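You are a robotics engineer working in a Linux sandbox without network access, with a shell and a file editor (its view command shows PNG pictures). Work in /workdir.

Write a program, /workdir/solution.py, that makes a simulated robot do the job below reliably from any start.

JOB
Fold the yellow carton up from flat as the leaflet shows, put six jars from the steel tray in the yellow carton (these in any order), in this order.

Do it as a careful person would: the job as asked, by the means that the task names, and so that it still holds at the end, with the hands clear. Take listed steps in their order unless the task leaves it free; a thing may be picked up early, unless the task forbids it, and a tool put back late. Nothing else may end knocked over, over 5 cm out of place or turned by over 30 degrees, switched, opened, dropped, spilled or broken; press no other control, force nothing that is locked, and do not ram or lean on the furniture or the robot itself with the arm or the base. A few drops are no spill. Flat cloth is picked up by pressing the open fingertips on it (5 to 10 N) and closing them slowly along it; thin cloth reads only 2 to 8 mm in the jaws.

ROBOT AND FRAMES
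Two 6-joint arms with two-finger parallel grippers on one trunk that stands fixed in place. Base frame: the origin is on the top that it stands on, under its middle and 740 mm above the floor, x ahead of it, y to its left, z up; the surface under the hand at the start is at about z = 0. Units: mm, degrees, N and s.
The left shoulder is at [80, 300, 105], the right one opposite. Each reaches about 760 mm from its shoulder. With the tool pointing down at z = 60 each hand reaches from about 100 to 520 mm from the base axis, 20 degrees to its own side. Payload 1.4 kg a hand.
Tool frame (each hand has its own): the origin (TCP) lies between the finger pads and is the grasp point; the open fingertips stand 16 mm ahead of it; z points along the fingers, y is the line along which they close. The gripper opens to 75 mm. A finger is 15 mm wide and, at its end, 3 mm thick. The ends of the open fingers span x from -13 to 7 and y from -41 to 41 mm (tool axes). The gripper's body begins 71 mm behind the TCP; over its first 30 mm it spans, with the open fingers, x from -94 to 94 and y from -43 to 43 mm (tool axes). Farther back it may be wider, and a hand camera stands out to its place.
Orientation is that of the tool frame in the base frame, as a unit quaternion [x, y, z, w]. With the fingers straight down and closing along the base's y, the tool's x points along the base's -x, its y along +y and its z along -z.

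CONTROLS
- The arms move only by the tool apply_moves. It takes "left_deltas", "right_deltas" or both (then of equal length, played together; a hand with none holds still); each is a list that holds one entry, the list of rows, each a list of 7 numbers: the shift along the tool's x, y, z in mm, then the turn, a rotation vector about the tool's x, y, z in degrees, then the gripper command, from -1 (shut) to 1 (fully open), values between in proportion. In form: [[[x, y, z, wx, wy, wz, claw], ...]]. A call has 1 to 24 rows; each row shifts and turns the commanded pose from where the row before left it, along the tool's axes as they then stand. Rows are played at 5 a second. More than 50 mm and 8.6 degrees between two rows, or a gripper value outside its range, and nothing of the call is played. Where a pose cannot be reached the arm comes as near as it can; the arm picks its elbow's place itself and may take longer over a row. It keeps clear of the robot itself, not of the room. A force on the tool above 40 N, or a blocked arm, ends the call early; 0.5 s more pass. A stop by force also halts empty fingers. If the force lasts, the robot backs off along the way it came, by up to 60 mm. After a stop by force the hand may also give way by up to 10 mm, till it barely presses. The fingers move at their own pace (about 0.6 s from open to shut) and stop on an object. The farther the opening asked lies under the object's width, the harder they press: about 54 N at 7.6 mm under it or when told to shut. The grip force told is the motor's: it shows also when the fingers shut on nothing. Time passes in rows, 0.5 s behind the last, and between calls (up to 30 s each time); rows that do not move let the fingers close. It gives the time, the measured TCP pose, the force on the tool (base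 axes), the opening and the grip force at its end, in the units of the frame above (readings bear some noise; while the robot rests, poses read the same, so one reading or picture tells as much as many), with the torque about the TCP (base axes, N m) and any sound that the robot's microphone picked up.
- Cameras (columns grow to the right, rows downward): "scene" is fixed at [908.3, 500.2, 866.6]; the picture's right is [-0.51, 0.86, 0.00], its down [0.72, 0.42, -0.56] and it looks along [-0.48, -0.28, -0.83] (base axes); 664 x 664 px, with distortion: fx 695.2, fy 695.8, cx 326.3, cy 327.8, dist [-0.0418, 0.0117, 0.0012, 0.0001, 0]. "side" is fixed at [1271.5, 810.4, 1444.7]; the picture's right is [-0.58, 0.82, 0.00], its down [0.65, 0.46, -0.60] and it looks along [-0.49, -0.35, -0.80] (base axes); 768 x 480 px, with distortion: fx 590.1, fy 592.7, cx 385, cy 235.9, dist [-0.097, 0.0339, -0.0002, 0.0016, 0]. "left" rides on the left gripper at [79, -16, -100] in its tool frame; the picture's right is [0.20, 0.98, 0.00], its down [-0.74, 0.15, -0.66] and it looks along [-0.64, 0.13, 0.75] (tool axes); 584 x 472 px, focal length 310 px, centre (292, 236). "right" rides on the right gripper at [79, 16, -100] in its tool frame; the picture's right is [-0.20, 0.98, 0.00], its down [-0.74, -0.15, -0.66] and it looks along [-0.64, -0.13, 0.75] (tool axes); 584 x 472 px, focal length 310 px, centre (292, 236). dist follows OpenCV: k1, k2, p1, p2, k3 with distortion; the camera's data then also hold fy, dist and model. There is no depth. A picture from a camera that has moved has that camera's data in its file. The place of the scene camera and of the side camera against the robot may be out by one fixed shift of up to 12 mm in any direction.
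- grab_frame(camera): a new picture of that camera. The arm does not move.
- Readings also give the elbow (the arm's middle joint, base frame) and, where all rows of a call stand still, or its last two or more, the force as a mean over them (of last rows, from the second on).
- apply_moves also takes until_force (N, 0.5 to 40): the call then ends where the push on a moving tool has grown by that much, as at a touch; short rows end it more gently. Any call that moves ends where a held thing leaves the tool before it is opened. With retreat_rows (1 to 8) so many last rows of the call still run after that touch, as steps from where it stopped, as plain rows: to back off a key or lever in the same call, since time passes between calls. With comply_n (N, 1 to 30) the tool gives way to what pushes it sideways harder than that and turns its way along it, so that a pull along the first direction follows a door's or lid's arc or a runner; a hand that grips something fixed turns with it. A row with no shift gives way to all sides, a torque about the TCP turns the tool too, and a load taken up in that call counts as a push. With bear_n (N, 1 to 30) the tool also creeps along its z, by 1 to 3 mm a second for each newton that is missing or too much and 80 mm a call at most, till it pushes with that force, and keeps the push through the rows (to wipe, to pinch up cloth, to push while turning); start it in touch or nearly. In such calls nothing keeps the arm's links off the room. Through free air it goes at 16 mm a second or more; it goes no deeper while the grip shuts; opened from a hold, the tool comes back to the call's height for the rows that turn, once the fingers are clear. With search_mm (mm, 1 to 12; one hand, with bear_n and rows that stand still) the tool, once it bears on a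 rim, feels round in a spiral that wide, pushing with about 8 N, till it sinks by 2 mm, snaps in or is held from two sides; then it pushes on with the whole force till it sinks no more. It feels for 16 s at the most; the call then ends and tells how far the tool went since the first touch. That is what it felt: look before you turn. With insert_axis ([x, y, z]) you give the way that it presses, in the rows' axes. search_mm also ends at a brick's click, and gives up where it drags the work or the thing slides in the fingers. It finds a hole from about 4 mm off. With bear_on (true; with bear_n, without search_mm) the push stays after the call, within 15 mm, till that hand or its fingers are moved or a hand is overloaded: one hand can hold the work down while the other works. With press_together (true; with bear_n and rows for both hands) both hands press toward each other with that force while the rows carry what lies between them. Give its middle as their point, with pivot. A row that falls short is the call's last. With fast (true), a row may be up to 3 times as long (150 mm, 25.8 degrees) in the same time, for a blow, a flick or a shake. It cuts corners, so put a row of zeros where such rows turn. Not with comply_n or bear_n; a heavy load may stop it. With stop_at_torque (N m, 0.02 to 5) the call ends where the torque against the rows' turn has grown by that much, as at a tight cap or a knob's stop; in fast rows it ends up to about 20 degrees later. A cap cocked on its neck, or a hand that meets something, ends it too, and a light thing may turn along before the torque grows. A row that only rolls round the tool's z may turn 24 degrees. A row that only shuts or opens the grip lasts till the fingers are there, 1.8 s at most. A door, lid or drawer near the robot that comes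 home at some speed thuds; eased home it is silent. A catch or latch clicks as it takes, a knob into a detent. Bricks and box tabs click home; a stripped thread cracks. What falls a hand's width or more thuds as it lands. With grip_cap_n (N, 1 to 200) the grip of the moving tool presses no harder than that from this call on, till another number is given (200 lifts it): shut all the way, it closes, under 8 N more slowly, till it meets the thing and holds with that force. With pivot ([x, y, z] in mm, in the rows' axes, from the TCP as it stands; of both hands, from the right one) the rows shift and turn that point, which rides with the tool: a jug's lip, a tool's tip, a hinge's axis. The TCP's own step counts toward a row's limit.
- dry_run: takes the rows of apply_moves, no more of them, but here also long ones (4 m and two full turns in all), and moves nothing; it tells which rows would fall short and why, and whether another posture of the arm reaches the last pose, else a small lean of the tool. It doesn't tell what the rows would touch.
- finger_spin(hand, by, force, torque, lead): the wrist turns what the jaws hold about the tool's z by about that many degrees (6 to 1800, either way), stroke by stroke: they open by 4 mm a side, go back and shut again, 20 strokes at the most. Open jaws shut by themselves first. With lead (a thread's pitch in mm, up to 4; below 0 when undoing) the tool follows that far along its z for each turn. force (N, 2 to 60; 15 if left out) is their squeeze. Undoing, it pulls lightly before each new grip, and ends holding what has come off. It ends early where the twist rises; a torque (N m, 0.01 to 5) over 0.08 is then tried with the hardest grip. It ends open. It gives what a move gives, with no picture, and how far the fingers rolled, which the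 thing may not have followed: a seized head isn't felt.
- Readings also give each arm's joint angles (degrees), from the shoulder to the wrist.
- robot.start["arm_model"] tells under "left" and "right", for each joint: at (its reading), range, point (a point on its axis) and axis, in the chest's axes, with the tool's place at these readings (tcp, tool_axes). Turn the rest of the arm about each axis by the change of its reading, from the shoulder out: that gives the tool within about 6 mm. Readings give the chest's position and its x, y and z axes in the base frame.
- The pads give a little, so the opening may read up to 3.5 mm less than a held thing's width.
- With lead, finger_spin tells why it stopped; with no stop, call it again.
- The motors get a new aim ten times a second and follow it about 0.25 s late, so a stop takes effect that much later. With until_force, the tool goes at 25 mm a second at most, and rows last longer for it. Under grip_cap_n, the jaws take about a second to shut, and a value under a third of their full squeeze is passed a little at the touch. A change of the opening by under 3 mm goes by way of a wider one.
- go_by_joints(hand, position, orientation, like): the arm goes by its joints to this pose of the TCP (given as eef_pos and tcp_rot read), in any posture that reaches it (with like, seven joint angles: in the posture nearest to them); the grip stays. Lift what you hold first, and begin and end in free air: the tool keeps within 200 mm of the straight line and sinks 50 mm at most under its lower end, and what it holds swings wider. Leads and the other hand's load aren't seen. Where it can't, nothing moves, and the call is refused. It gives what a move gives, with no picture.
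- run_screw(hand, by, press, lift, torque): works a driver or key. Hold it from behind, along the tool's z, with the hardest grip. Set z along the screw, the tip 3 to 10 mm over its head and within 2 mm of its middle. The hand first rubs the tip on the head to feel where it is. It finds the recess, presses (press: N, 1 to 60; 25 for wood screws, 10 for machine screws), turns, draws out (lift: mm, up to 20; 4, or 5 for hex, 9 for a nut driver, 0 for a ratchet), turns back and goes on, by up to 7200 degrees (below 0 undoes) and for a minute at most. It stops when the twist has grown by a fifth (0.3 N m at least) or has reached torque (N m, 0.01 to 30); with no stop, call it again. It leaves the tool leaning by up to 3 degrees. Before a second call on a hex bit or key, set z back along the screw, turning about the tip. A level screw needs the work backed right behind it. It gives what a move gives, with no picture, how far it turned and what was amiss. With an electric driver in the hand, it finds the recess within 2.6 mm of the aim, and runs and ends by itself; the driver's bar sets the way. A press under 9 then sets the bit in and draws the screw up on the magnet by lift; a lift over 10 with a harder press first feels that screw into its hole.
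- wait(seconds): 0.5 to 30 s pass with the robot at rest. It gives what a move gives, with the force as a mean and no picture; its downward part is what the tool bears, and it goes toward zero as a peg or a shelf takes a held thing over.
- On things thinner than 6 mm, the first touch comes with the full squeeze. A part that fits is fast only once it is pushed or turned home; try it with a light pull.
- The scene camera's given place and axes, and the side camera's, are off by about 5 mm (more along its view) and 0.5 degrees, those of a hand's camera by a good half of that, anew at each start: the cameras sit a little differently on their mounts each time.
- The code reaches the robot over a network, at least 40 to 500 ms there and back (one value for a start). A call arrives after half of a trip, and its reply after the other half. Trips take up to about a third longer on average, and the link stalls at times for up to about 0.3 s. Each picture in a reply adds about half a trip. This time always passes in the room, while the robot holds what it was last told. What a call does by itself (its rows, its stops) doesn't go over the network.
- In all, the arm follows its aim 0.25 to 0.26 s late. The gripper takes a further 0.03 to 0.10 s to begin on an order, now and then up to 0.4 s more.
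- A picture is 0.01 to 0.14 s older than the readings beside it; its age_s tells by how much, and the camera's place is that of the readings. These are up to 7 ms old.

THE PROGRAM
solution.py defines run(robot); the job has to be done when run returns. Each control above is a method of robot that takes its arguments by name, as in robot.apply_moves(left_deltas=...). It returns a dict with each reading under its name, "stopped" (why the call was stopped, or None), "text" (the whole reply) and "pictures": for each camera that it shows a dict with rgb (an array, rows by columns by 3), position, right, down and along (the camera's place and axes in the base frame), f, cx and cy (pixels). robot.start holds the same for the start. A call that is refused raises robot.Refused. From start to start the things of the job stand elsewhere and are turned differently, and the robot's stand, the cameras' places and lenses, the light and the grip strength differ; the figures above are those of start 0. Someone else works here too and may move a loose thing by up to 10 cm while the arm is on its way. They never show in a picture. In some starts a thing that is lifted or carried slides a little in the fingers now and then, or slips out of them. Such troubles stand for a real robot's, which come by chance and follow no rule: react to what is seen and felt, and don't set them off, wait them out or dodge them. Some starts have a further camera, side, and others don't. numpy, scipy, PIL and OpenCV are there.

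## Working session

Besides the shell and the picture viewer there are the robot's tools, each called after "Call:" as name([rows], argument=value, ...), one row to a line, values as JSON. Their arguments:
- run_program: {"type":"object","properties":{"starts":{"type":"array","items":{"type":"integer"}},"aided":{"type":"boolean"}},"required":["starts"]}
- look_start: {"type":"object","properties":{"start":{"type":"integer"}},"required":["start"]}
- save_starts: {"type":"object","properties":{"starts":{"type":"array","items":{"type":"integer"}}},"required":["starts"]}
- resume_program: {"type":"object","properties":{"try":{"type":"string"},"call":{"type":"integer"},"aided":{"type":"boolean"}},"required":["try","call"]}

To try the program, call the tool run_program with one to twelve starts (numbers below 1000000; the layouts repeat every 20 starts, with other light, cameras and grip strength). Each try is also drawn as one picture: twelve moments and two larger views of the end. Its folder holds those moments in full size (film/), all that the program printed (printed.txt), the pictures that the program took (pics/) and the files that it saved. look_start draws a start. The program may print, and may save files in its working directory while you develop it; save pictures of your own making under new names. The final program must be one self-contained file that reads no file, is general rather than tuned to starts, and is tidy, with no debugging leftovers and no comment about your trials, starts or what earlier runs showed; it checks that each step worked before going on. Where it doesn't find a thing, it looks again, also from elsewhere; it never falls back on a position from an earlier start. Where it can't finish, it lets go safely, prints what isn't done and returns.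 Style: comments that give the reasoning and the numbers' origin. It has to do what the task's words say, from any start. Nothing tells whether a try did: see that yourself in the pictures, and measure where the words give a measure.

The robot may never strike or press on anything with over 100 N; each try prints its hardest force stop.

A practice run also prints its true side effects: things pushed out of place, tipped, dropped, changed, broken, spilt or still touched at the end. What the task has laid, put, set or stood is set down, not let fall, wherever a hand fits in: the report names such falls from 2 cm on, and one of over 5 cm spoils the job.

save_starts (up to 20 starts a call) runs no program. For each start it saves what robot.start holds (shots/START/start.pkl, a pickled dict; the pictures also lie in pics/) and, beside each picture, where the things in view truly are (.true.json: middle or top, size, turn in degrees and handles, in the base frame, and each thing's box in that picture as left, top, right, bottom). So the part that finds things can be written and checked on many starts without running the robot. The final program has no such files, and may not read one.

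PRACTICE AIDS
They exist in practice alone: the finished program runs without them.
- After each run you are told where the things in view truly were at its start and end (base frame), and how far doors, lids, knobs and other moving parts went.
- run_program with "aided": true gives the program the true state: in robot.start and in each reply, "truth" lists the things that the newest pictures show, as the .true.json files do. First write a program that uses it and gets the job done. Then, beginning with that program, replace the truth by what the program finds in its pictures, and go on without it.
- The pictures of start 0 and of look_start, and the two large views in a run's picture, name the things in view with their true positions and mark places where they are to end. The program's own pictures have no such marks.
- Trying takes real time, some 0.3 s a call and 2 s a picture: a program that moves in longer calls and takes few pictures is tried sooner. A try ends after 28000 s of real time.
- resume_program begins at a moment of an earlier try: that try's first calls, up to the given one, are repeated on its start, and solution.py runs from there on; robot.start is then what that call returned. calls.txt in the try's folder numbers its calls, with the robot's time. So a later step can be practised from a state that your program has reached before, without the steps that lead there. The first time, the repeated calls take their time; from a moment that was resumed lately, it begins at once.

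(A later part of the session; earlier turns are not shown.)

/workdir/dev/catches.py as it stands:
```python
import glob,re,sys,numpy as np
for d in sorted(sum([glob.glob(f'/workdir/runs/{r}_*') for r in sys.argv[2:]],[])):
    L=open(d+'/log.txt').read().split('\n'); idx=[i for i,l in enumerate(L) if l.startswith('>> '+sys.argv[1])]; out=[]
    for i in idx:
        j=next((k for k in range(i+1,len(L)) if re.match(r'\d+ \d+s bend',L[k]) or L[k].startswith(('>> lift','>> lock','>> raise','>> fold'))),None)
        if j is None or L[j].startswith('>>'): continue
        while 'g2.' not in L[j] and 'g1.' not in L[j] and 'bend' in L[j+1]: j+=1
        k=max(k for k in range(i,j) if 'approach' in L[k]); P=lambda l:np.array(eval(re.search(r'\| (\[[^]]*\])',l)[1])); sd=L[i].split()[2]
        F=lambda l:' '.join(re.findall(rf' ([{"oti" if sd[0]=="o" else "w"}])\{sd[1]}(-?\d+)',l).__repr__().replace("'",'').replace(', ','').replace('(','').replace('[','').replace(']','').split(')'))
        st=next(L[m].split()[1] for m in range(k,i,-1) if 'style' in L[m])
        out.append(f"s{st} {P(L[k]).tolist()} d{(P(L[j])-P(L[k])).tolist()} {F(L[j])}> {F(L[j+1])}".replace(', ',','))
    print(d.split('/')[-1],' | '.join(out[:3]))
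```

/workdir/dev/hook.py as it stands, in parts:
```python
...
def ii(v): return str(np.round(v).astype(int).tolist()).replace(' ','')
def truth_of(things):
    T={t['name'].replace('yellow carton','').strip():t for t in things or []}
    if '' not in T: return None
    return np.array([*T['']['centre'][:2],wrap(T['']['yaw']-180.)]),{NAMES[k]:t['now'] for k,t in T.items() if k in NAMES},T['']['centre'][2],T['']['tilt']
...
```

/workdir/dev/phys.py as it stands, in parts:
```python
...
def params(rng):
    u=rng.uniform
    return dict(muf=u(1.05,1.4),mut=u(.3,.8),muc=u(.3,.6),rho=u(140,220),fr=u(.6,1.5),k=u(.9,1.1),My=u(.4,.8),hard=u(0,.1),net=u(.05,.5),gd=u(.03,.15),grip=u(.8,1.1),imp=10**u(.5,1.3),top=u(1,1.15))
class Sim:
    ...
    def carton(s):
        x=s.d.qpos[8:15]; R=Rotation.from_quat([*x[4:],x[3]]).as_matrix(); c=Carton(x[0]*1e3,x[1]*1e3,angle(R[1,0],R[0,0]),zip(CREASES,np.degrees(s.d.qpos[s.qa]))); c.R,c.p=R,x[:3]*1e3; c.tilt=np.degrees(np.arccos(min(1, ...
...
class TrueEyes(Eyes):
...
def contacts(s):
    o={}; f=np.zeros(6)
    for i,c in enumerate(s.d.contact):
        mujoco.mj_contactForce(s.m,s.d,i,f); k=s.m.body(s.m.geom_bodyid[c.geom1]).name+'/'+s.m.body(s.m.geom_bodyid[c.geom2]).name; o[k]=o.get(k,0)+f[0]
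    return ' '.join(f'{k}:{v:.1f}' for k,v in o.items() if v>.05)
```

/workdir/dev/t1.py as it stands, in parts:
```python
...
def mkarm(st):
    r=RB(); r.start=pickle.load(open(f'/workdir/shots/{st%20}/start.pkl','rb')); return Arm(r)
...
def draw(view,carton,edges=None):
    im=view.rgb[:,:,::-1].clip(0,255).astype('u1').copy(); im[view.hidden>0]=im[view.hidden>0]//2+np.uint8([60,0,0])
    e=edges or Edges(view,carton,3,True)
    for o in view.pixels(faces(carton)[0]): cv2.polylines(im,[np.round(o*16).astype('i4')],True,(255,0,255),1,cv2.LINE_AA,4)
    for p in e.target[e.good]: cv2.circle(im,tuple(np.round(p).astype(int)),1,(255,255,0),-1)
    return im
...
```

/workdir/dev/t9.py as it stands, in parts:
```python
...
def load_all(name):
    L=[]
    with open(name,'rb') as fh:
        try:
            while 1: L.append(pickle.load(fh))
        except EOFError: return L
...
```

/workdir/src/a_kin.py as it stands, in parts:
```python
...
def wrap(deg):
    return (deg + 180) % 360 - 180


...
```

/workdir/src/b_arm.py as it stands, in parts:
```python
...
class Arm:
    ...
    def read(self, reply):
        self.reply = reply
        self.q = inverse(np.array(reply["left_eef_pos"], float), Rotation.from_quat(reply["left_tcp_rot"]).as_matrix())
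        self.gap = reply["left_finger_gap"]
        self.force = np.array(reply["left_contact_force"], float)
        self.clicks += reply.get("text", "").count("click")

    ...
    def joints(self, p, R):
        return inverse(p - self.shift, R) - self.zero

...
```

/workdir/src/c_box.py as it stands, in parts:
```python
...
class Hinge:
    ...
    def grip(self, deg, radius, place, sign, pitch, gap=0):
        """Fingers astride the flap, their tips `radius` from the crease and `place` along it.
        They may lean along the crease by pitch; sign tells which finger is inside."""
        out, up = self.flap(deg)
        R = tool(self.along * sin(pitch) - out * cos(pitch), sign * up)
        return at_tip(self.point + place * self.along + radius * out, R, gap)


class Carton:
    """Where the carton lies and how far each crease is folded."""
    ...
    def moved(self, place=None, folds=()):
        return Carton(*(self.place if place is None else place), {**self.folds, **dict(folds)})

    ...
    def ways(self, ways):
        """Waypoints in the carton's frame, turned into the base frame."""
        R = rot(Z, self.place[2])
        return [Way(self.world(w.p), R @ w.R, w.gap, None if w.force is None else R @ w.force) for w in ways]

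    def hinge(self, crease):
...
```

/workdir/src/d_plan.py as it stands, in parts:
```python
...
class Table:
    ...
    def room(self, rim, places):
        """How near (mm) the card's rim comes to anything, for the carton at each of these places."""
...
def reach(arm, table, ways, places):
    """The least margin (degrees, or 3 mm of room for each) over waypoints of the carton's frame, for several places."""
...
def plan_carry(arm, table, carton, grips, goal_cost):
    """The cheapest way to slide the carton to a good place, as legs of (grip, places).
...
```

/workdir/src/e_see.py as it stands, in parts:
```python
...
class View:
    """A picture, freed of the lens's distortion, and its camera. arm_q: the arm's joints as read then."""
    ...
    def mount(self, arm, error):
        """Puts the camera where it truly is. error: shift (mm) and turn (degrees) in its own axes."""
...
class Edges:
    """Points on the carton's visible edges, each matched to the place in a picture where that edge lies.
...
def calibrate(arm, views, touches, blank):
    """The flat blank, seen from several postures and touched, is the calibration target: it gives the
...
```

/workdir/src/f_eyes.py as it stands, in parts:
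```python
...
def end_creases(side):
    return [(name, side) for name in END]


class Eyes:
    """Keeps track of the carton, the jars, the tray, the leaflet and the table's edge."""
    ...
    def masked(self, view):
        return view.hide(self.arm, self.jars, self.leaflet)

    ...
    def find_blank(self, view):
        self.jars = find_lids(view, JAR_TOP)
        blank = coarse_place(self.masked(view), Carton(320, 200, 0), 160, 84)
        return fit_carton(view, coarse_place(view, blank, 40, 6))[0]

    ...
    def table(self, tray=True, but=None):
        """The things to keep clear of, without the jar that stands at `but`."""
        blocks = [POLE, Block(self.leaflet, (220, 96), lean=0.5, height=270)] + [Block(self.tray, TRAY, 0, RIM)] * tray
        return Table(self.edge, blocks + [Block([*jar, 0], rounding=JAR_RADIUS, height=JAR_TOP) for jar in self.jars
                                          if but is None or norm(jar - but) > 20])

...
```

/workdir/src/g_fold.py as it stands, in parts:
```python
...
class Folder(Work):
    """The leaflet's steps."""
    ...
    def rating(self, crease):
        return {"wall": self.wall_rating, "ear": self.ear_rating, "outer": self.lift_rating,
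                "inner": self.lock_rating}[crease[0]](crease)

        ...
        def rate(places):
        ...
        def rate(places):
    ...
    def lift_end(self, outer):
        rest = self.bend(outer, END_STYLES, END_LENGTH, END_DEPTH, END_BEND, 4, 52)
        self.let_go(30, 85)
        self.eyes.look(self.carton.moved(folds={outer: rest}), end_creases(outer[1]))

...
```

```bash
cd /workdir; cat > dev/lift.py <<'EOF'
# Monte Carlo of lift_end
import sys,time; exec(open('/workdir/dev/phys.py').read())
if os.environ.get('X'): exec(open(os.environ['X']).read())
NOISE=float(os.environ.get('NOISE',1)); END0=eval(os.environ.get('END','(0,0,0)'))
PL=[(324,228,104),(374,276,91),(343,280,113),(292,262,92),(368,261,119),(351,240,112),(390,275,135),(383,257,99)]
def trial(seed,verbose=0):
    rng=np.random.default_rng(seed); P=params(rng); u=rng.uniform
    f={k:{'wall':u(77,81),'ear':u(80,85),'outer':u(44,51)}.get(k[0],0) for k in CREASES}; f.update(zip(end_creases(1),END0))
    sim=Sim(P,Carton(*PL[seed%len(PL)],f),[-20,5,80,70,90,0]); arm=Arm(sim); arm.shift=NOISE*rng.normal(size=3)*[1.5,1.5,0]; arm.shift[2]=dz=float(os.environ['DZ']) if 'DZ' in os.environ else np.linspace(-10,10,11)[seed//8%11]
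    eyes=TrueEyes(arm,sim,rng,NOISE); F=Folder(arm,eyes); F.bring=lambda rate:rate(F.carton.place[None])[1][0]; L=[]; p0=sim.carton().place
    def sec(s): c=s.carton(); return f"{s.d.time:.1f} d{(c.place-p0)[1]:.0f} "+' '.join(f'{k[0][0]}{c.folds[k]:.0f}' for k in end_creases(1))+f' g{s.d.qpos[6]*2000:.0f} T{c.tilt:.0f}'
    sim.spy=lambda s:L.append(sec(s)+' '+' '.join(x for x in contacts(s).split() if re.search(r'(^|/)(f-?1|tcp)',x))); am=sim.apply_moves; C=[]
    def g(**k): o=am(**k); C.append(sec(sim)+o['text']); return o
    sim.apply_moves=g
    try: F.lift_end(('outer',1))
    except Trouble as e: C.append(str(e))
    if verbose: print('\n'.join(L[int(os.environ.get("A",10)):int(os.environ.get("B",45)):verbose]))
    c=sim.carton(); return seed,c.folds['outer',1]>42 and c.folds['top',1]<10,dz,C
if __name__=='__main__':
    if len(sys.argv)>2: trial(int(sys.argv[1]),int(sys.argv[2]))
    else:
        import multiprocessing as mp; R=mp.Pool(2).map(trial,eval('np.r_['+sys.argv[1]+']'),1)
        for dz in sorted({r[2] for r in R}):
            Q=[r for r in R if r[2]==dz]; print(dz,sum(r[1] for r in Q),'/',len(Q),' | '.join(' '.join([c for c in r[3] if re.search(' g[234] ',c)][:1] and [c for c in r[3] if re.search(' g[234] ',c)][0].split()[1:4] or ['-'])+'!'*(not r[1]) for r in Q))
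EOF
python3 dev/lift.py 0:88
```

```text
-10.0 1 / 8 d-15 o14 t19! | d-12 o28 t8 | d-14 o14 t19! | d-15 o22 t14! | d-20 o12 t17! | d-19 o17 t17! | -! | d-13 o30 t7!
-8.0 5 / 8 d-5 o36 t1 | d-6 o35 t1 | d-7 o32 t5 | d-9 o34 t3 | d-17 o12 t18! | d-20 o12 t20! | -! | d-6 o35 t2
-6.0 5 / 8 d-5 o35 t1 | d-5 o36 t1 | d-4 o36 t0 | d-6 o36 t2 | d-16 o20 t15! | d-20 o22 t14! | d-36 o10 t10! | d-3 o37 t0
-4.0 5 / 8 d-1 o36 t0 | d-7 o35 t1 | d-6 o37 t0 | d-3 o37 t0 | d-20 o19 t13! | d-17 o20 t16! | d-34 o9 t8! | d-2 o37 t0
-2.0 5 / 8 d-7 o37 t1 | d-7 o35 t1 | d-5 o35 t2 | d-5 o36 t1 | d-23 o19 t18! | d-27 o18 t18! | d-30 o10 t10! | d-4 o36 t1
0.0 4 / 8 d-10 o34 t4 | d-10 o34 t4 | d-5 o37 t1 | d-6 o36 t1 | d-23 o14 t22! | d-21 o19 t17! | d-37 o10 t9! | d-11 o25 t13!
2.0 5 / 8 d-11 o31 t6 | d-16 o15 t21! | d-10 o34 t3 | d-7 o36 t1 | d-20 o12 t23! | d-23 o28 t9 | d-28 o11 t12! | d-9 o34 t3
4.0 0 / 8 d-17 o15 t21! | d-21 o15 t12! | d-16 o17 t19! | d-11 o27 t11! | d-23 o14 t17! | d-19 o14 t22! | d-34 o10 t10! | d-13 o25 t14!
6.0 0 / 8 d-32 o9 t8! | d-27 o10 t9! | d-22 o11 t11! | d-33 o10 t9! | d-32 o10 t8! | d-27 o11 t10! | d-31 o5 t10! | d-23 o11 t11!
8.0 0 / 8 d-37 o2 t7! | d-42 o7 t9! | d-22 o10 t9! | d-48 o4 t10! | d-29 o12 t13! | d-32 o5 t8! | -! | d-44 o4 t9!
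10.0 0 / 8 d-39 o-1 t7! | d-51 o1 t9! | d-32 o7 t9! | d-48 o1 t8! | d-32 o6 t9! | d-39 o-1 t8! | d-34 o2 t10! | d-39 o5 t10!
```

```bash
cd /workdir; A=18 B=50 python3 dev/lift.py 44 1 | cut -c1-110; echo; A=18 B=50 python3 dev/lift.py 56 2 | cut -c1-110
```

```text
3.8 d0 o-1 t-0 i-0 g75 T0 
4.0 d0 o-1 t-0 i-0 g75 T0 
4.2 d0 o-1 t-0 i-0 g75 T0 
4.4 d0 o-1 t-0 i-0 g75 T0 
4.6 d0 o-1 t-0 i-0 g75 T0 
4.8 d-8 o-1 t0 i-0 g75 T0 tcp/inner_1:1.2
5.0 d-18 o-2 t0 i0 g62 T0 f-1/outer_1:0.1
5.2 d-19 o-2 t-1 i-1 g56 T0 
5.4 d-20 o-5 t5 i6 g44 T0 f1/inner_1:3.4
5.6 d-22 o1 t8 i9 g27 T0 f1/inner_1:5.1 f-1/outer_1:3.3
5.8 d-22 o8 t11 i11 g13 T0 f1/inner_1:1.1
6.0 d-20 o11 t19 i8 g4 T3 f1/top_1:20.6 f1/inner_1:4.8 f-1/top_1:22.6
6.2 d-22 o15 t22 i0 g3 T3 f1/top_1:26.2 f1/inner_1:32.7 f-1/top_1:32.1 f-1/inner_1:26.4
6.4 d-23 o14 t22 i0 g3 T3 f1/top_1:26.1 f1/inner_1:32.6 f-1/top_1:32.2 f-1/inner_1:26.4
6.6 d-23 o14 t22 i0 g3 T3 f1/top_1:26.1 f1/inner_1:32.7 f-1/top_1:32.2 f-1/inner_1:26.4
6.7 d-23 o14 t22 i0 g3 T3 f1/top_1:26.1 f1/inner_1:32.7 f-1/top_1:32.2 f-1/inner_1:26.4
6.9 d-23 o14 t22 i0 g3 T3 f1/top_1:26.1 f1/inner_1:32.6 f-1/top_1:32.2 f-1/inner_1:26.4
7.1 d-23 o14 t22 i0 g3 T3 f1/top_1:26.0 f1/inner_1:32.7 f-1/top_1:32.3 f-1/inner_1:26.3
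7.3 d-25 o17 t23 i0 g3 T3 f1/top_1:25.9 f1/inner_1:32.9 f-1/top_1:32.4 f-1/inner_1:26.2
7.5 d-28 o24 t23 i0 g3 T3 f1/top_1:26.0 f1/inner_1:32.8 f-1/top_1:32.3 f-1/inner_1:26.2
7.7 d-31 o33 t22 i0 g3 T3 f1/top_1:26.2 f1/inner_1:32.7 f-1/top_1:32.1 f-1/inner_1:26.3
7.9 d-33 o41 t22 i0 g3 T4 f1/top_1:26.2 f1/inner_1:32.7 f-1/top_1:32.2 f-1/inner_1:26.3
8.1 d-37 o45 t26 i0 g3 T5 f1/top_1:26.0 f1/inner_1:33.5 f-1/top_1:32.3 f-1/inner_1:25.5
8.3 d-41 o44 t34 i0 g3 T5 f1/top_1:26.2 f1/inner_1:33.7 f-1/top_1:32.1 f-1/inner_1:25.4
8.5 d-45 o46 t40 i0 g3 T5 f1/top_1:25.4 f1/inner_1:33.3 f-1/top_1:32.9 f-1/inner_1:25.8
8.7 d-50 o43 t50 i0 g3 T6 f1/top_1:25.5 f1/inner_1:33.2 f-1/top_1:32.9 f-1/inner_1:25.8
8.9 d-48 o42 t53 i0 g3 T6 f1/top_1:25.1 f1/inner_1:33.5 f-1/top_1:33.3 f-1/inner_1:25.6
9.0 d-46 o42 t53 i0 g3 T6 f1/top_1:25.2 f1/inner_1:33.4 f-1/top_1:33.1 f-1/inner_1:25.6
9.1 d-45 o42 t53 i0 g3 T6 f1/top_1:25.2 f1/inner_1:33.4 f-1/top_1:33.1 f-1/inner_1:25.6
9.3 d-45 o42 t53 i0 g3 T6 f1/top_1:25.2 f1/inner_1:33.4 f-1/top_1:33.2 f-1/inner_1:25.6
9.5 d-45 o42 t53 i0 g3 T6 f1/top_1:25.2 f1/inner_1:33.4 f-1/top_1:33.2 f-1/inner_1:25.6
9.7 d-45 o42 t53 i0 g3 T6 f1/top_1:25.2 f1/inner_1:33.4 f-1/top_1:33.1 f-1/inner_1:25.6

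3.8 d0 o-1 t-0 i-0 g75 T0 
4.2 d0 o-1 t-0 i-0 g75 T0 
4.6 d-1 o-1 t-0 i-0 g75 T0 
5.0 d-8 o-6 t-0 i-0 g62 T0 f-1/world:5.4 f-1/outer_1:1.0
5.4 d-14 o-5 t4 i5 g45 T0 f1/inner_1:7.2 f-1/outer_1:3.8
5.8 d-17 o7 t9 i10 g17 T0 f1/inner_1:2.3 f-1/outer_1:2.3
6.2 d-16 o15 t22 i0 g3 T1 f1/top_1:24.7 f1/inner_1:19.1 f-1/outer_1:11.3 f-1/top_1:20.6 f-1/inner_1:11.6
6.6 d-17 o15 t21 i0 g3 T1 f1/top_1:24.3 f1/inner_1:19.4 f-1/outer_1:10.3 f-1/top_1:22.0 f-1/inner_1:11.9
6.8 d-17 o15 t21 i0 g3 T1 f1/top_1:24.2 f1/inner_1:19.5 f-1/outer_1:10.0 f-1/top_1:22.2 f-1/inner_1:12.0
7.2 d-21 o19 t21 i0 g3 T2 f1/top_1:24.2 f1/inner_1:19.6 f-1/outer_1:9.9 f-1/top_1:22.4 f-1/inner_1:11.9
7.6 d-28 o34 t21 i0 g3 T2 f1/top_1:23.9 f1/inner_1:19.8 f-1/outer_1:8.3 f-1/top_1:23.3 f-1/inner_1:12.2
8.0 d-32 o49 t21 i0 g3 T0 f1/top_1:23.6 f1/inner_1:20.2 f-1/outer_1:6.0 f-1/top_1:24.9 f-1/inner_1:12.5
8.4 d-37 o58 t26 i0 g3 T0 f1/top_1:23.5 f1/inner_1:20.1 f-1/outer_1:14.6 f-1/top_1:23.5 f-1/inner_1:11.6
8.8 d-40 o58 t36 i0 g3 T0 f1/top_1:27.1 f1/inner_1:16.3 f-1/outer_1:31.6 f-1/top_1:10.5 f-1/inner_1:9.1
9.1 d-39 o57 t38 i0 g3 T0 f1/top_1:27.7 f1/inner_1:15.9 f-1/outer_1:32.9 f-1/top_1:8.9 f-1/inner_1:9.0
9.5 d-38 o56 t39 i0 g3 T0 f1/top_1:27.6 f1/inner_1:16.1 f-1/outer_1:31.6 f-1/top_1:9.7 f-1/inner_1:9.2
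```

```bash
cd /workdir
./L 5 54 112 150 | grep -v "^[0-9]* [0-9]*s \(let_go\|approach\)" | sed -E 's/e\[[^]]*\] f\[[^]]*\] //' | cut -c1-125; ./L 2 99 104 150
```

```text
 54 see [335,264,-135] w+82 w-82 sh0.84 j6 moved[-1,1,0] 0.4s err[0,0,0] 
>> fold_ear e++ @54 cpu25
 style 1 cost [0.]
 56 see [335,264,-135] sh0.84 j6 moved[0,0,0] 0.3s err[0,-1,0] 
57 134s fold_ear [278,67,43] g2.3 | [339,264,-135] w+82 w-81
58 139s fold_ear [336,155,45] g2.3 | [345,261,-139] w+81 w-81 e++156
59 141s fold_ear [336,155,45] g2.3 | [346,261,-139] w+81 w-81 e++156
60 144s fold_ear [280,147,50] g2.3 | [345,264,-138] w+81 w-81 e++91
 62 see [341,263,-137] w+79 w-82 e++87 sh0.85 j6 moved[5,0,-3] 0.3s err[-1,-1,1] 
>> fold_ear e-+ @62 cpu26
>> carry @62 cpu26
 64 see [340,264,-137] sh0.86 j6 moved[-1,1,0] 0.3s err[-1,0,1] 
65 154s carry [276,336,44] g1.9 | [343,265,-138] w+81 w-82 e++85
66 156s carry [228,283,48] g1.9 | [327,282,-91] z4 T1 w+81 w-80 e++85
 68 see [324,283,-90] sh0.85 j6 moved[4,3,0] 0.3s err[0,0,1] 
 style 4 cost [10.]
 71 see [325,283,-90] sh0.86 j6 moved[1,0,0] 0.4s err[2,1,1] e-+:30
72 171s fold_ear [425,465,43] g0.0 | [324,273,-87] w+77 w-80 e-+-28
 74 see [324,276,-88] w+78 w-79 e++86 e-+5 sh0.86 j6 moved[0,-7,2] 0.5s err[2,1,0] e-+:35
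>> fold_ear e-+ @74 cpu30
 style 4 cost [39.]
 76 see [324,276,-88] sh0.87 j6 moved[0,0,0] 0.4s err[2,1,0] e-+:35
77 177s fold_ear [417,461,43] g0.0 | [326,275,-88] w+73 w-80 e-+-30
 79 see [324,276,-88] w+75 w-79 e++86 e-+4 sh0.87 j6 moved[0,0,0] 0.5s err[2,1,0] e-+:34
>> fold_ear e-+ @79 cpu31
 style 4 cost [327.]
 81 see [324,276,-88] sh0.87 j6 moved[0,0,0] 0.4s err[1,1,0] e-+:34
82 184s fold_ear [420,462,46] g0.0 | [326,275,-88] w+71 w-80 e-+-30
 84 see [324,276,-88] w+74 w-79 e++85 e-+4 sh0.86 j6 moved[0,0,0] 0.5s err[1,1,0] e-+:34
>> fold_ear e-+ @84 cpu32
>> carry @84 cpu32
 87 see [323,276,-88] sh0.83 j6 moved[-1,0,0] 0.4s err[1,1,0] 
88 201s carry [225,274,45] g2.0 | [326,275,-88] w+71 w-79 e++85
89 203s carry [227,265,48] g2.0 | [325,286,-76] z4 T1 w+71 w-78 e++85
 91 see [322,288,-75] sh0.82 j6 moved[2,-2,0] 0.3s err[0,1,1] 
 style 4 cost [271.]
 94 see [322,288,-75] sh0.76 j6 moved[0,0,0] 0.4s err[1,1,1] e-+:34
95 217s fold_ear [374,490,45] g0.1 | [325,287,-76] w+71 w-77 e-+-31
 97 see [322,288,-75] w+73 w-78 e++85 sh0.72 j6 moved[0,1,0] 0.4s err[1,1,1] e-+:29
98 225s go [114,392,144] g74.8 | [325,287,-76] w+71 w-77 e-+-31
 99 see [321,288,-75] w+72 w-77 e++85 sh0.79 j6 moved[0,0,0] 0.4s err[0,1,1] e-+:30
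>> fold_ear e-+ @99 cpu37
>> carry @99 cpu38
 101 see [322,288,-75] sh0.79 j6 moved[0,0,0] 0.4s err[0,1,1] 
102 233s carry [225,264,48] g1.9 | [325,287,-76] w+71 w-76 e++85
103 234s carry [238,281,48] g1.9 | [341,280,-90] w+71 w-77 e++85
 105 see [338,281,-89] sh0.73 j6 moved[-2,1,1] 0.4s err[1,1,1] 
106 239s go [115,391,142] g74.9 | [341,280,-90] w+71 w-77
 107 see [337,281,-90] sh0.74 j6 moved[-3,1,0] 0.4s err[0,1,0] 
108 242s go [185,279,211] g74.9 | [341,280,-90] w+71 w-77 e++85
 109 see [338,281,-90] sh0.73 j6 moved[-2,1,0] 0.4s err[0,1,0] 
>> carry @109 cpu42
 111 see [338,281,-90] sh0.75 j6 moved[0,0,0] 0.5s err[1,1,0] 
112 252s carry [236,279,45] g2.1 | [339,280,-90] w+71 w-76 e++85
99 228s let_go [266,452,124] e[2,-3,0] f[-2,-7,-4] g29.8 | [358,270,-69] w+77 w-81 e-+81 e--84 o-50
 100 see [356,270,-69] w+78 w-83 e++84 e+-83 e-+82 e--85 o-52 sh0.88 j6 moved[-2,0,-1] 1.6s err[1,0,0] 
>> lift_end o+ @100 cpu38
>> carry @100 cpu38
101 235s approach [261,232,83] e[1,-2,1] f[1,3,4] g43.9 | [358,270,-69] w+77 w-81 e++83 e+-82 e--84 o-50
 102 see [356,270,-69] sh0.88 j6 moved[0,0,0] 0.5s err[1,-1,0] 
 TROUBLE carry a pose is out of the arm's reach
103 238s withdraw [232,237,105] e[10,-3,-47] f[3,3,-2] g73.6 | [358,270,-69] w-81 e+-82 e-+81 e--84 o-50 left hand out of reach, approached as far as 
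 104 see [356,270,-69] sh0.88 j6 moved[0,0,0] 0.3s err[1,-1,0] 
>> lift_end o+ @104 cpu41
>> carry @104 cpu41
```

```bash
cd /workdir; cat > /tmp/q.py <<'EOF'
exec(open('/workdir/dev/t9.py').read().split("if __name__=='__main__':\n  for run")[0])
S=load_all('runs/029_start4/shots.pkl'); print([(s['n'],s['cam']) for s in S][:10])
ims=[cv2.resize(cv2.imdecode(s['pic']['rgb'],1),(400,340)) for s in S[:9]]
cv2.imwrite('v/s4.png',np.vstack([np.hstack(ims[i:i+3]) for i in (0,3,6)]))
EOF
python3 /tmp/q.py; ./L 4 0 18 120 | head -12
```

```text
[(1, 'scene'), (5, 'left'), (7, 'left'), (9, 'left'), (11, 'left'), (12, 'scene'), (14, 'left'), (16, 'left'), (17, 'scene'), (18, 'scene')]
2 3s touch [257,165,19] e[1,-3,9] f[0,-2,8] g0.3 | [285,172,9] 
3 4s touch [259,164,53] e[-1,1,-1] f[-1,0,-3] g0.3 | [285,172,9] 
4 8s go [354,241,158] e[-2,-1,-1] f[-2,0,-1] g74.9 | [285,172,9] 
6 10s go [396,308,207] e[0,-2,-4] f[1,-1,-2] g74.9 | [285,172,9] 
8 12s go [385,297,330] e[1,1,-2] f[0,0,-1] g74.9 | [285,172,9] 
10 15s go [217,196,210] e[1,0,2] f[0,2,2] g74.9 | [285,172,9] 
13 20s go [183,277,210] e[0,-1,-2] f[0,-3,2] g74.9 | [285,172,9] 
15 22s go [242,212,132] e[-1,0,0] f[0,0,2] g74.9 | [285,172,9] 
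```

View /workdir/v/s4.png

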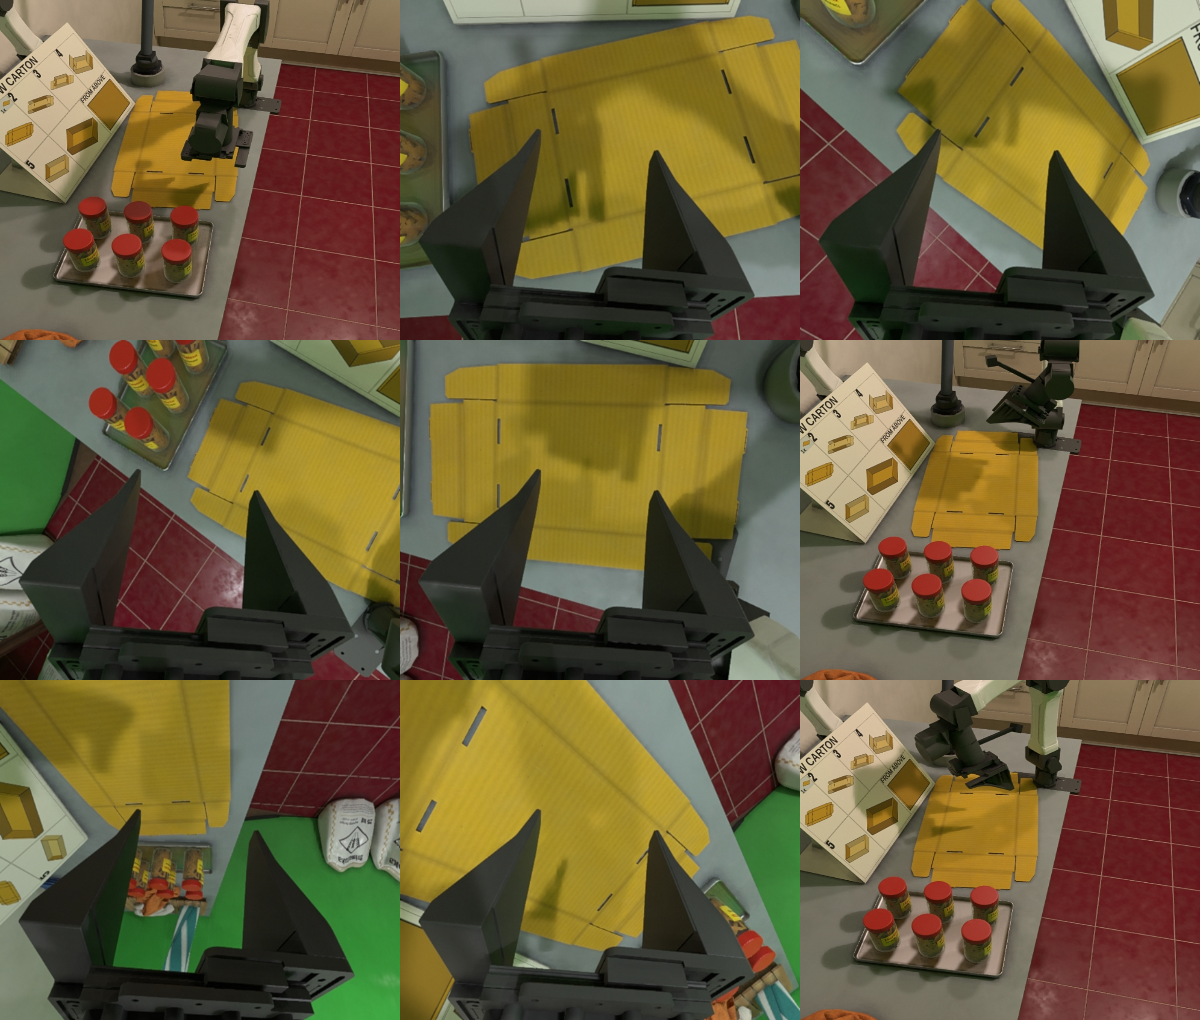

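```bash
cd /workdir; cat > dev/t10.py <<'EOF'
# replay the survey from logged pictures
exec(open('/workdir/dev/t9.py').read().split("if __name__=='__main__':\n  for run")[0])
def pic(s): p=dict(s['pic']); p['rgb']=cv2.imdecode(p['rgb'],1)[:,:,::-1]; return p
def survey(run,k=0):
    S=load_all(f'runs/{run}/shots.pkl')[9*k:9*k+9]; st={h['n']:h for h in load_all(f'runs/{run}/state.pkl')}; arm=mkarm(int(run.split('start')[1])); e=Eyes(arm); views=[]; blanks=[]
    for s in S:
        arm.q=s['q']; v=View(pic(s),s['q']).mount(arm,np.zeros(6))
        if s['cam']=='scene': blanks.append(e.find_blank(v))
        else: e.masked(v)
        views.append(v)
    return arm,e,views[1:],blanks,truth_of(S[0]['truth'])
if __name__=='__main__':
    for run in sys.argv[1:]:
        arm,e,views,blanks,t=survey(run); print(run,[ii(b.place-t[0]) for b in blanks],len(e.jars))
        c,l,sc,share=calibrate(arm,views,[],blanks[1]); print(arm.zero,[round(float(x.found/max(x.sought,1)),2) for v in views for x in [Edges(v,c,3)]])
        cv2.imwrite('v/sv.png',np.vstack([np.hstack([cv2.resize(draw(v,c),(400,340)) for v in views[i:i+4]]) for i in (0,4)]))
EOF
python3 dev/t10.py 026_start3 029_start4
```

```text
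026_start3 ['[-10,4,0]', '[-24,-1,0]', '[-24,-1,0]'] 6
[-0.3 -0.3 -0.1  3.6 -0.5 -1.8] [0.96, 1.0, 1.0, 1.0, 1.0, 0.97, 0.91, 1.0]
029_start4 ['[-26,-9,1]', '[-42,-8,2]', '[-25,-9,1]'] 6
[ 0.2 -0.7  0.4  3.7  1.9  0.4] [0.94, 0.99, 0.99, 1.0, 0.98, 0.98, 0.98, 0.96]
```

```bash
cd /workdir; cat > dev/t11.py <<'EOF'
exec(open('/workdir/dev/t9.py').read().split("if __name__=='__main__':\n  for run")[0])
def folder_at(run,n):
    h={h['n']:h for h in load_all(f'runs/{run}/state.pkl')}[n]; arm=mkarm(int(run.split('start')[1])); arm.zero,arm.shift=h['zero'],h['shift']; arm.aim_q,arm.aim_gap=h['aim_q']; arm.q=arm.aim_q
    e=Eyes(arm); vars(e).update(h['eyes']); e.carton=Carton(*e.carton[0],e.carton[1]); return arm,e,Folder(arm,e)
EOF
cat > /tmp/q.py <<'EOF'
exec(open('/workdir/dev/t11.py').read())
for run in('029_start5','029_start11'):
    arm,e,f=folder_at(run,18); P=PLACES.reshape(-1,3); c,s=f.rating(('wall',1))(P); print(run,e.carton.place,e.leaflet,e.tray,e.edge)
    for x in range(190,400,20):
        m=np.flatnonzero((P[:,0]==x)&(abs(wrap(P[:,2]))<60)&np.isfinite(c))
        if len(m): k=m[c[m].argmin()]; print('  ',ii(P[k]),round(c[k]),WALL_STYLES[s[k]],end=';')
    print()
arm,e,f=folder_at('029_start2',100); carton=e.carton
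grips = [carton.hinge(("wall", side)).grip(carton.folds["wall", side], WALL - 26, 0, sign, 0) for side in SIDES for sign in SIDES]
legs=plan_carry(arm,f.table(),carton,grips,lambda p:f.rating(('outer',1))(p)[0]); print(carton.place,[ (grips.index(g),ii(p[[0,-1]])) for g,p in legs])
g=legs[0][0]; w=carton.ways([g])[0]; print(arm.joints(w.p,w.R),arm.aim_q)
for p in legs[0][1][:4]: w=carton.moved(p).ways([g])[0]; print(p,arm.joints(w.p,w.R))
EOF
python3 /tmp/q.py; grep -A1 "shove \[" runs/029_start5/log.txt | grep -v "^[0-9-]" | head -3; grep " see " runs/029_start5/log.txt | sed -n 2,6p | cut -c1-70
```

```text
029_start5 [276.2 232.1  16.2] [334.1 -90.7  -1.1] [662.3 221.7  81. ] 377.955
   [190,300,352] 479 (90, -1, 20);   [210,290,352] 277 (90, -1, 20);   [230,290,352] 276 (90, -1, 20);   [250,290,352] 280 (90, -1, 20);   [270,280,352] 262 (45, -1, 20);   [290,280,352] 262 (45, -1, 20);   [310,280,352] 238 (0, -1, 20);   [330,270,45] 323 (90, -1, 30);   [350,300,52] 428 (90, -1, 30);   [370,320,52] 415 (45, -1, 30);
029_start11 [277.5 154.3   7.9] [ 349.  -106.5    0.6] [686.2 118.3 177. ] 375.0
   [190,300,345] 485 (90, -1, 20);   [210,290,352] 278 (90, -1, 20);   [230,290,352] 270 (90, -1, 20);   [250,290,352] 270 (90, -1, 20);   [270,280,352] 247 (45, -1, 20);   [290,280,352] 247 (45, -1, 20);   [310,280,352] 260 (0, -1, 20);   [330,250,38] 182 (90, -1, 30);   [350,260,45] 178 (90, -1, 30);   [370,280,38] 145 (45, -1, 30);   [390,300,30] 105 (0, -1, 20);
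[355.8 270.4 -69.3] [(3, '[[360,270,285],[350,240,112]]')]
[ 10.2 -21.3 140.6  54.4  94.1 122.9] [-52.9  10.5  98.3  79.3  58.  -28.2]
[360. 270. 285.] [  6.  -20.6 140.2  53.6  93.  113.2]
[350.  280.  277.5] [ -2.6 -22.9 141.5  54.1  91.1  97.1]
[350. 280. 270.] [ -7.7 -21.3 140.6  53.5  89.5  84.6]
[350.  280.  262.5] [-12.1 -18.7 139.   52.9  88.1  72.8]
  shove [249,74,0] [204,149,0]
  20 see [276,232,16]  sh0.96 j6 moved[0,0,0] 0.4s err[0,0,0] 
  24 see [268,301,3]  sh0.98 j6 moved[2,4,0] 0.4s err[-1,0,0] 
  20 see [276,232,16]  sh0.96 j6 moved[0,0,0] 0.4s err[0,0,0] 
  24 see [268,301,3]  sh0.98 j6 moved[2,4,0] 0.4s err[-1,0,0] 
  27 see [268,301,3]  sh0.97 j6 moved[0,0,0] 0.3s err[-1,0,0] 
  31 see [224,309,1]  sh0.99 j6 moved[-6,1,0] 0.4s err[-1,0,0] 
  33 see [224,309,1]  sh0.99 j6 moved[0,0,0] 0.4s err[-1,-1,0] 
```

```bash
cd /workdir; ./L 5 39 54 170 | sed -E 's/e\[[^]]*\] f\[[^]]*\] //' | grep -v "bend\|let_go" | cut -c1-125; cat > /tmp/q.py <<'EOF'
exec(open('/workdir/dev/t11.py').read())
arm,e,f=folder_at('029_start5',39); carton=e.carton
grips = [carton.hinge(("wall", side)).grip(carton.folds["wall", side], WALL - 26, 0, sign, 0) for side in (1,) for sign in SIDES]
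legs=plan_carry(arm,f.table(),carton,grips,lambda p:f.rating(('wall',-1))(p)[0]); P=legs[0][1]; print(carton.place,*[ii(p)+str(round(r)) for p,r in zip(P,f.table().room(carton.rim(),P))])
S={s['n']:s for s in load_all('runs/029_start5/shots.pkl')}
ims=[cv2.imdecode(S[n]['pic']['rgb'],1)[40:400,130:560] for n in (39,45,54)]; cv2.imwrite('v/s5.png',np.hstack(ims))
EOF
python3 /tmp/q.py
```

```text
 39 see [216,315,-1] w+80 sh0.93 j6 moved[-9,6,-2] 0.4s err[-2,-1,0] 
>> raise_wall w- @39 cpu20
>> carry @39 cpu21
40 90s approach [222,418,86] g44.2 | [221,316,-1] w+84 e-+-30
 41 see [216,315,-1] sh0.94 j6 moved[0,0,0] 0.3s err[-2,-1,0] e-+:30
42 93s carry [220,413,45] g2.1 | [220,314,-2] w+80 e-+-30
43 98s carry [411,196,46] g2.1 | [341,263,-135] w+81 e-+-29
 45 see [336,263,-134] sh0.79 j6 moved[-4,-7,1] 0.2s err[-1,0,1] e-+:29
 style 7 cost [199.]
46 106s approach [339,379,102] g48.1 | [341,263,-135] w+81 e-+-29
47 110s approach [284,428,106] g48.1 | [341,263,-135] w+81
 48 see [336,263,-134] sh0.83 j6 moved[0,0,0] 0.3s err[-1,-1,1] 
 54 see [335,264,-135] w+82 w-82 sh0.84 j6 moved[-1,1,0] 0.4s err[0,0,0] 
>> fold_ear e++ @54 cpu25
 style 1 cost [0.]
[215.7 315.2  -1. ] [220,320,352]8 [230,320,345]8 [240,320,338]8 [250,320,330]8 [260,320,322]8 [270,320,315]8 [280,320,308]8 [290,320,300]14 [300,310,292]28 [310,300,285]38 [310,300,278]38 [310,300,270]38 [310,300,262]38 [310,300,255]38 [320,300,248]38 [330,290,240]32 [340,280,232]30 [340,270,225]19
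```

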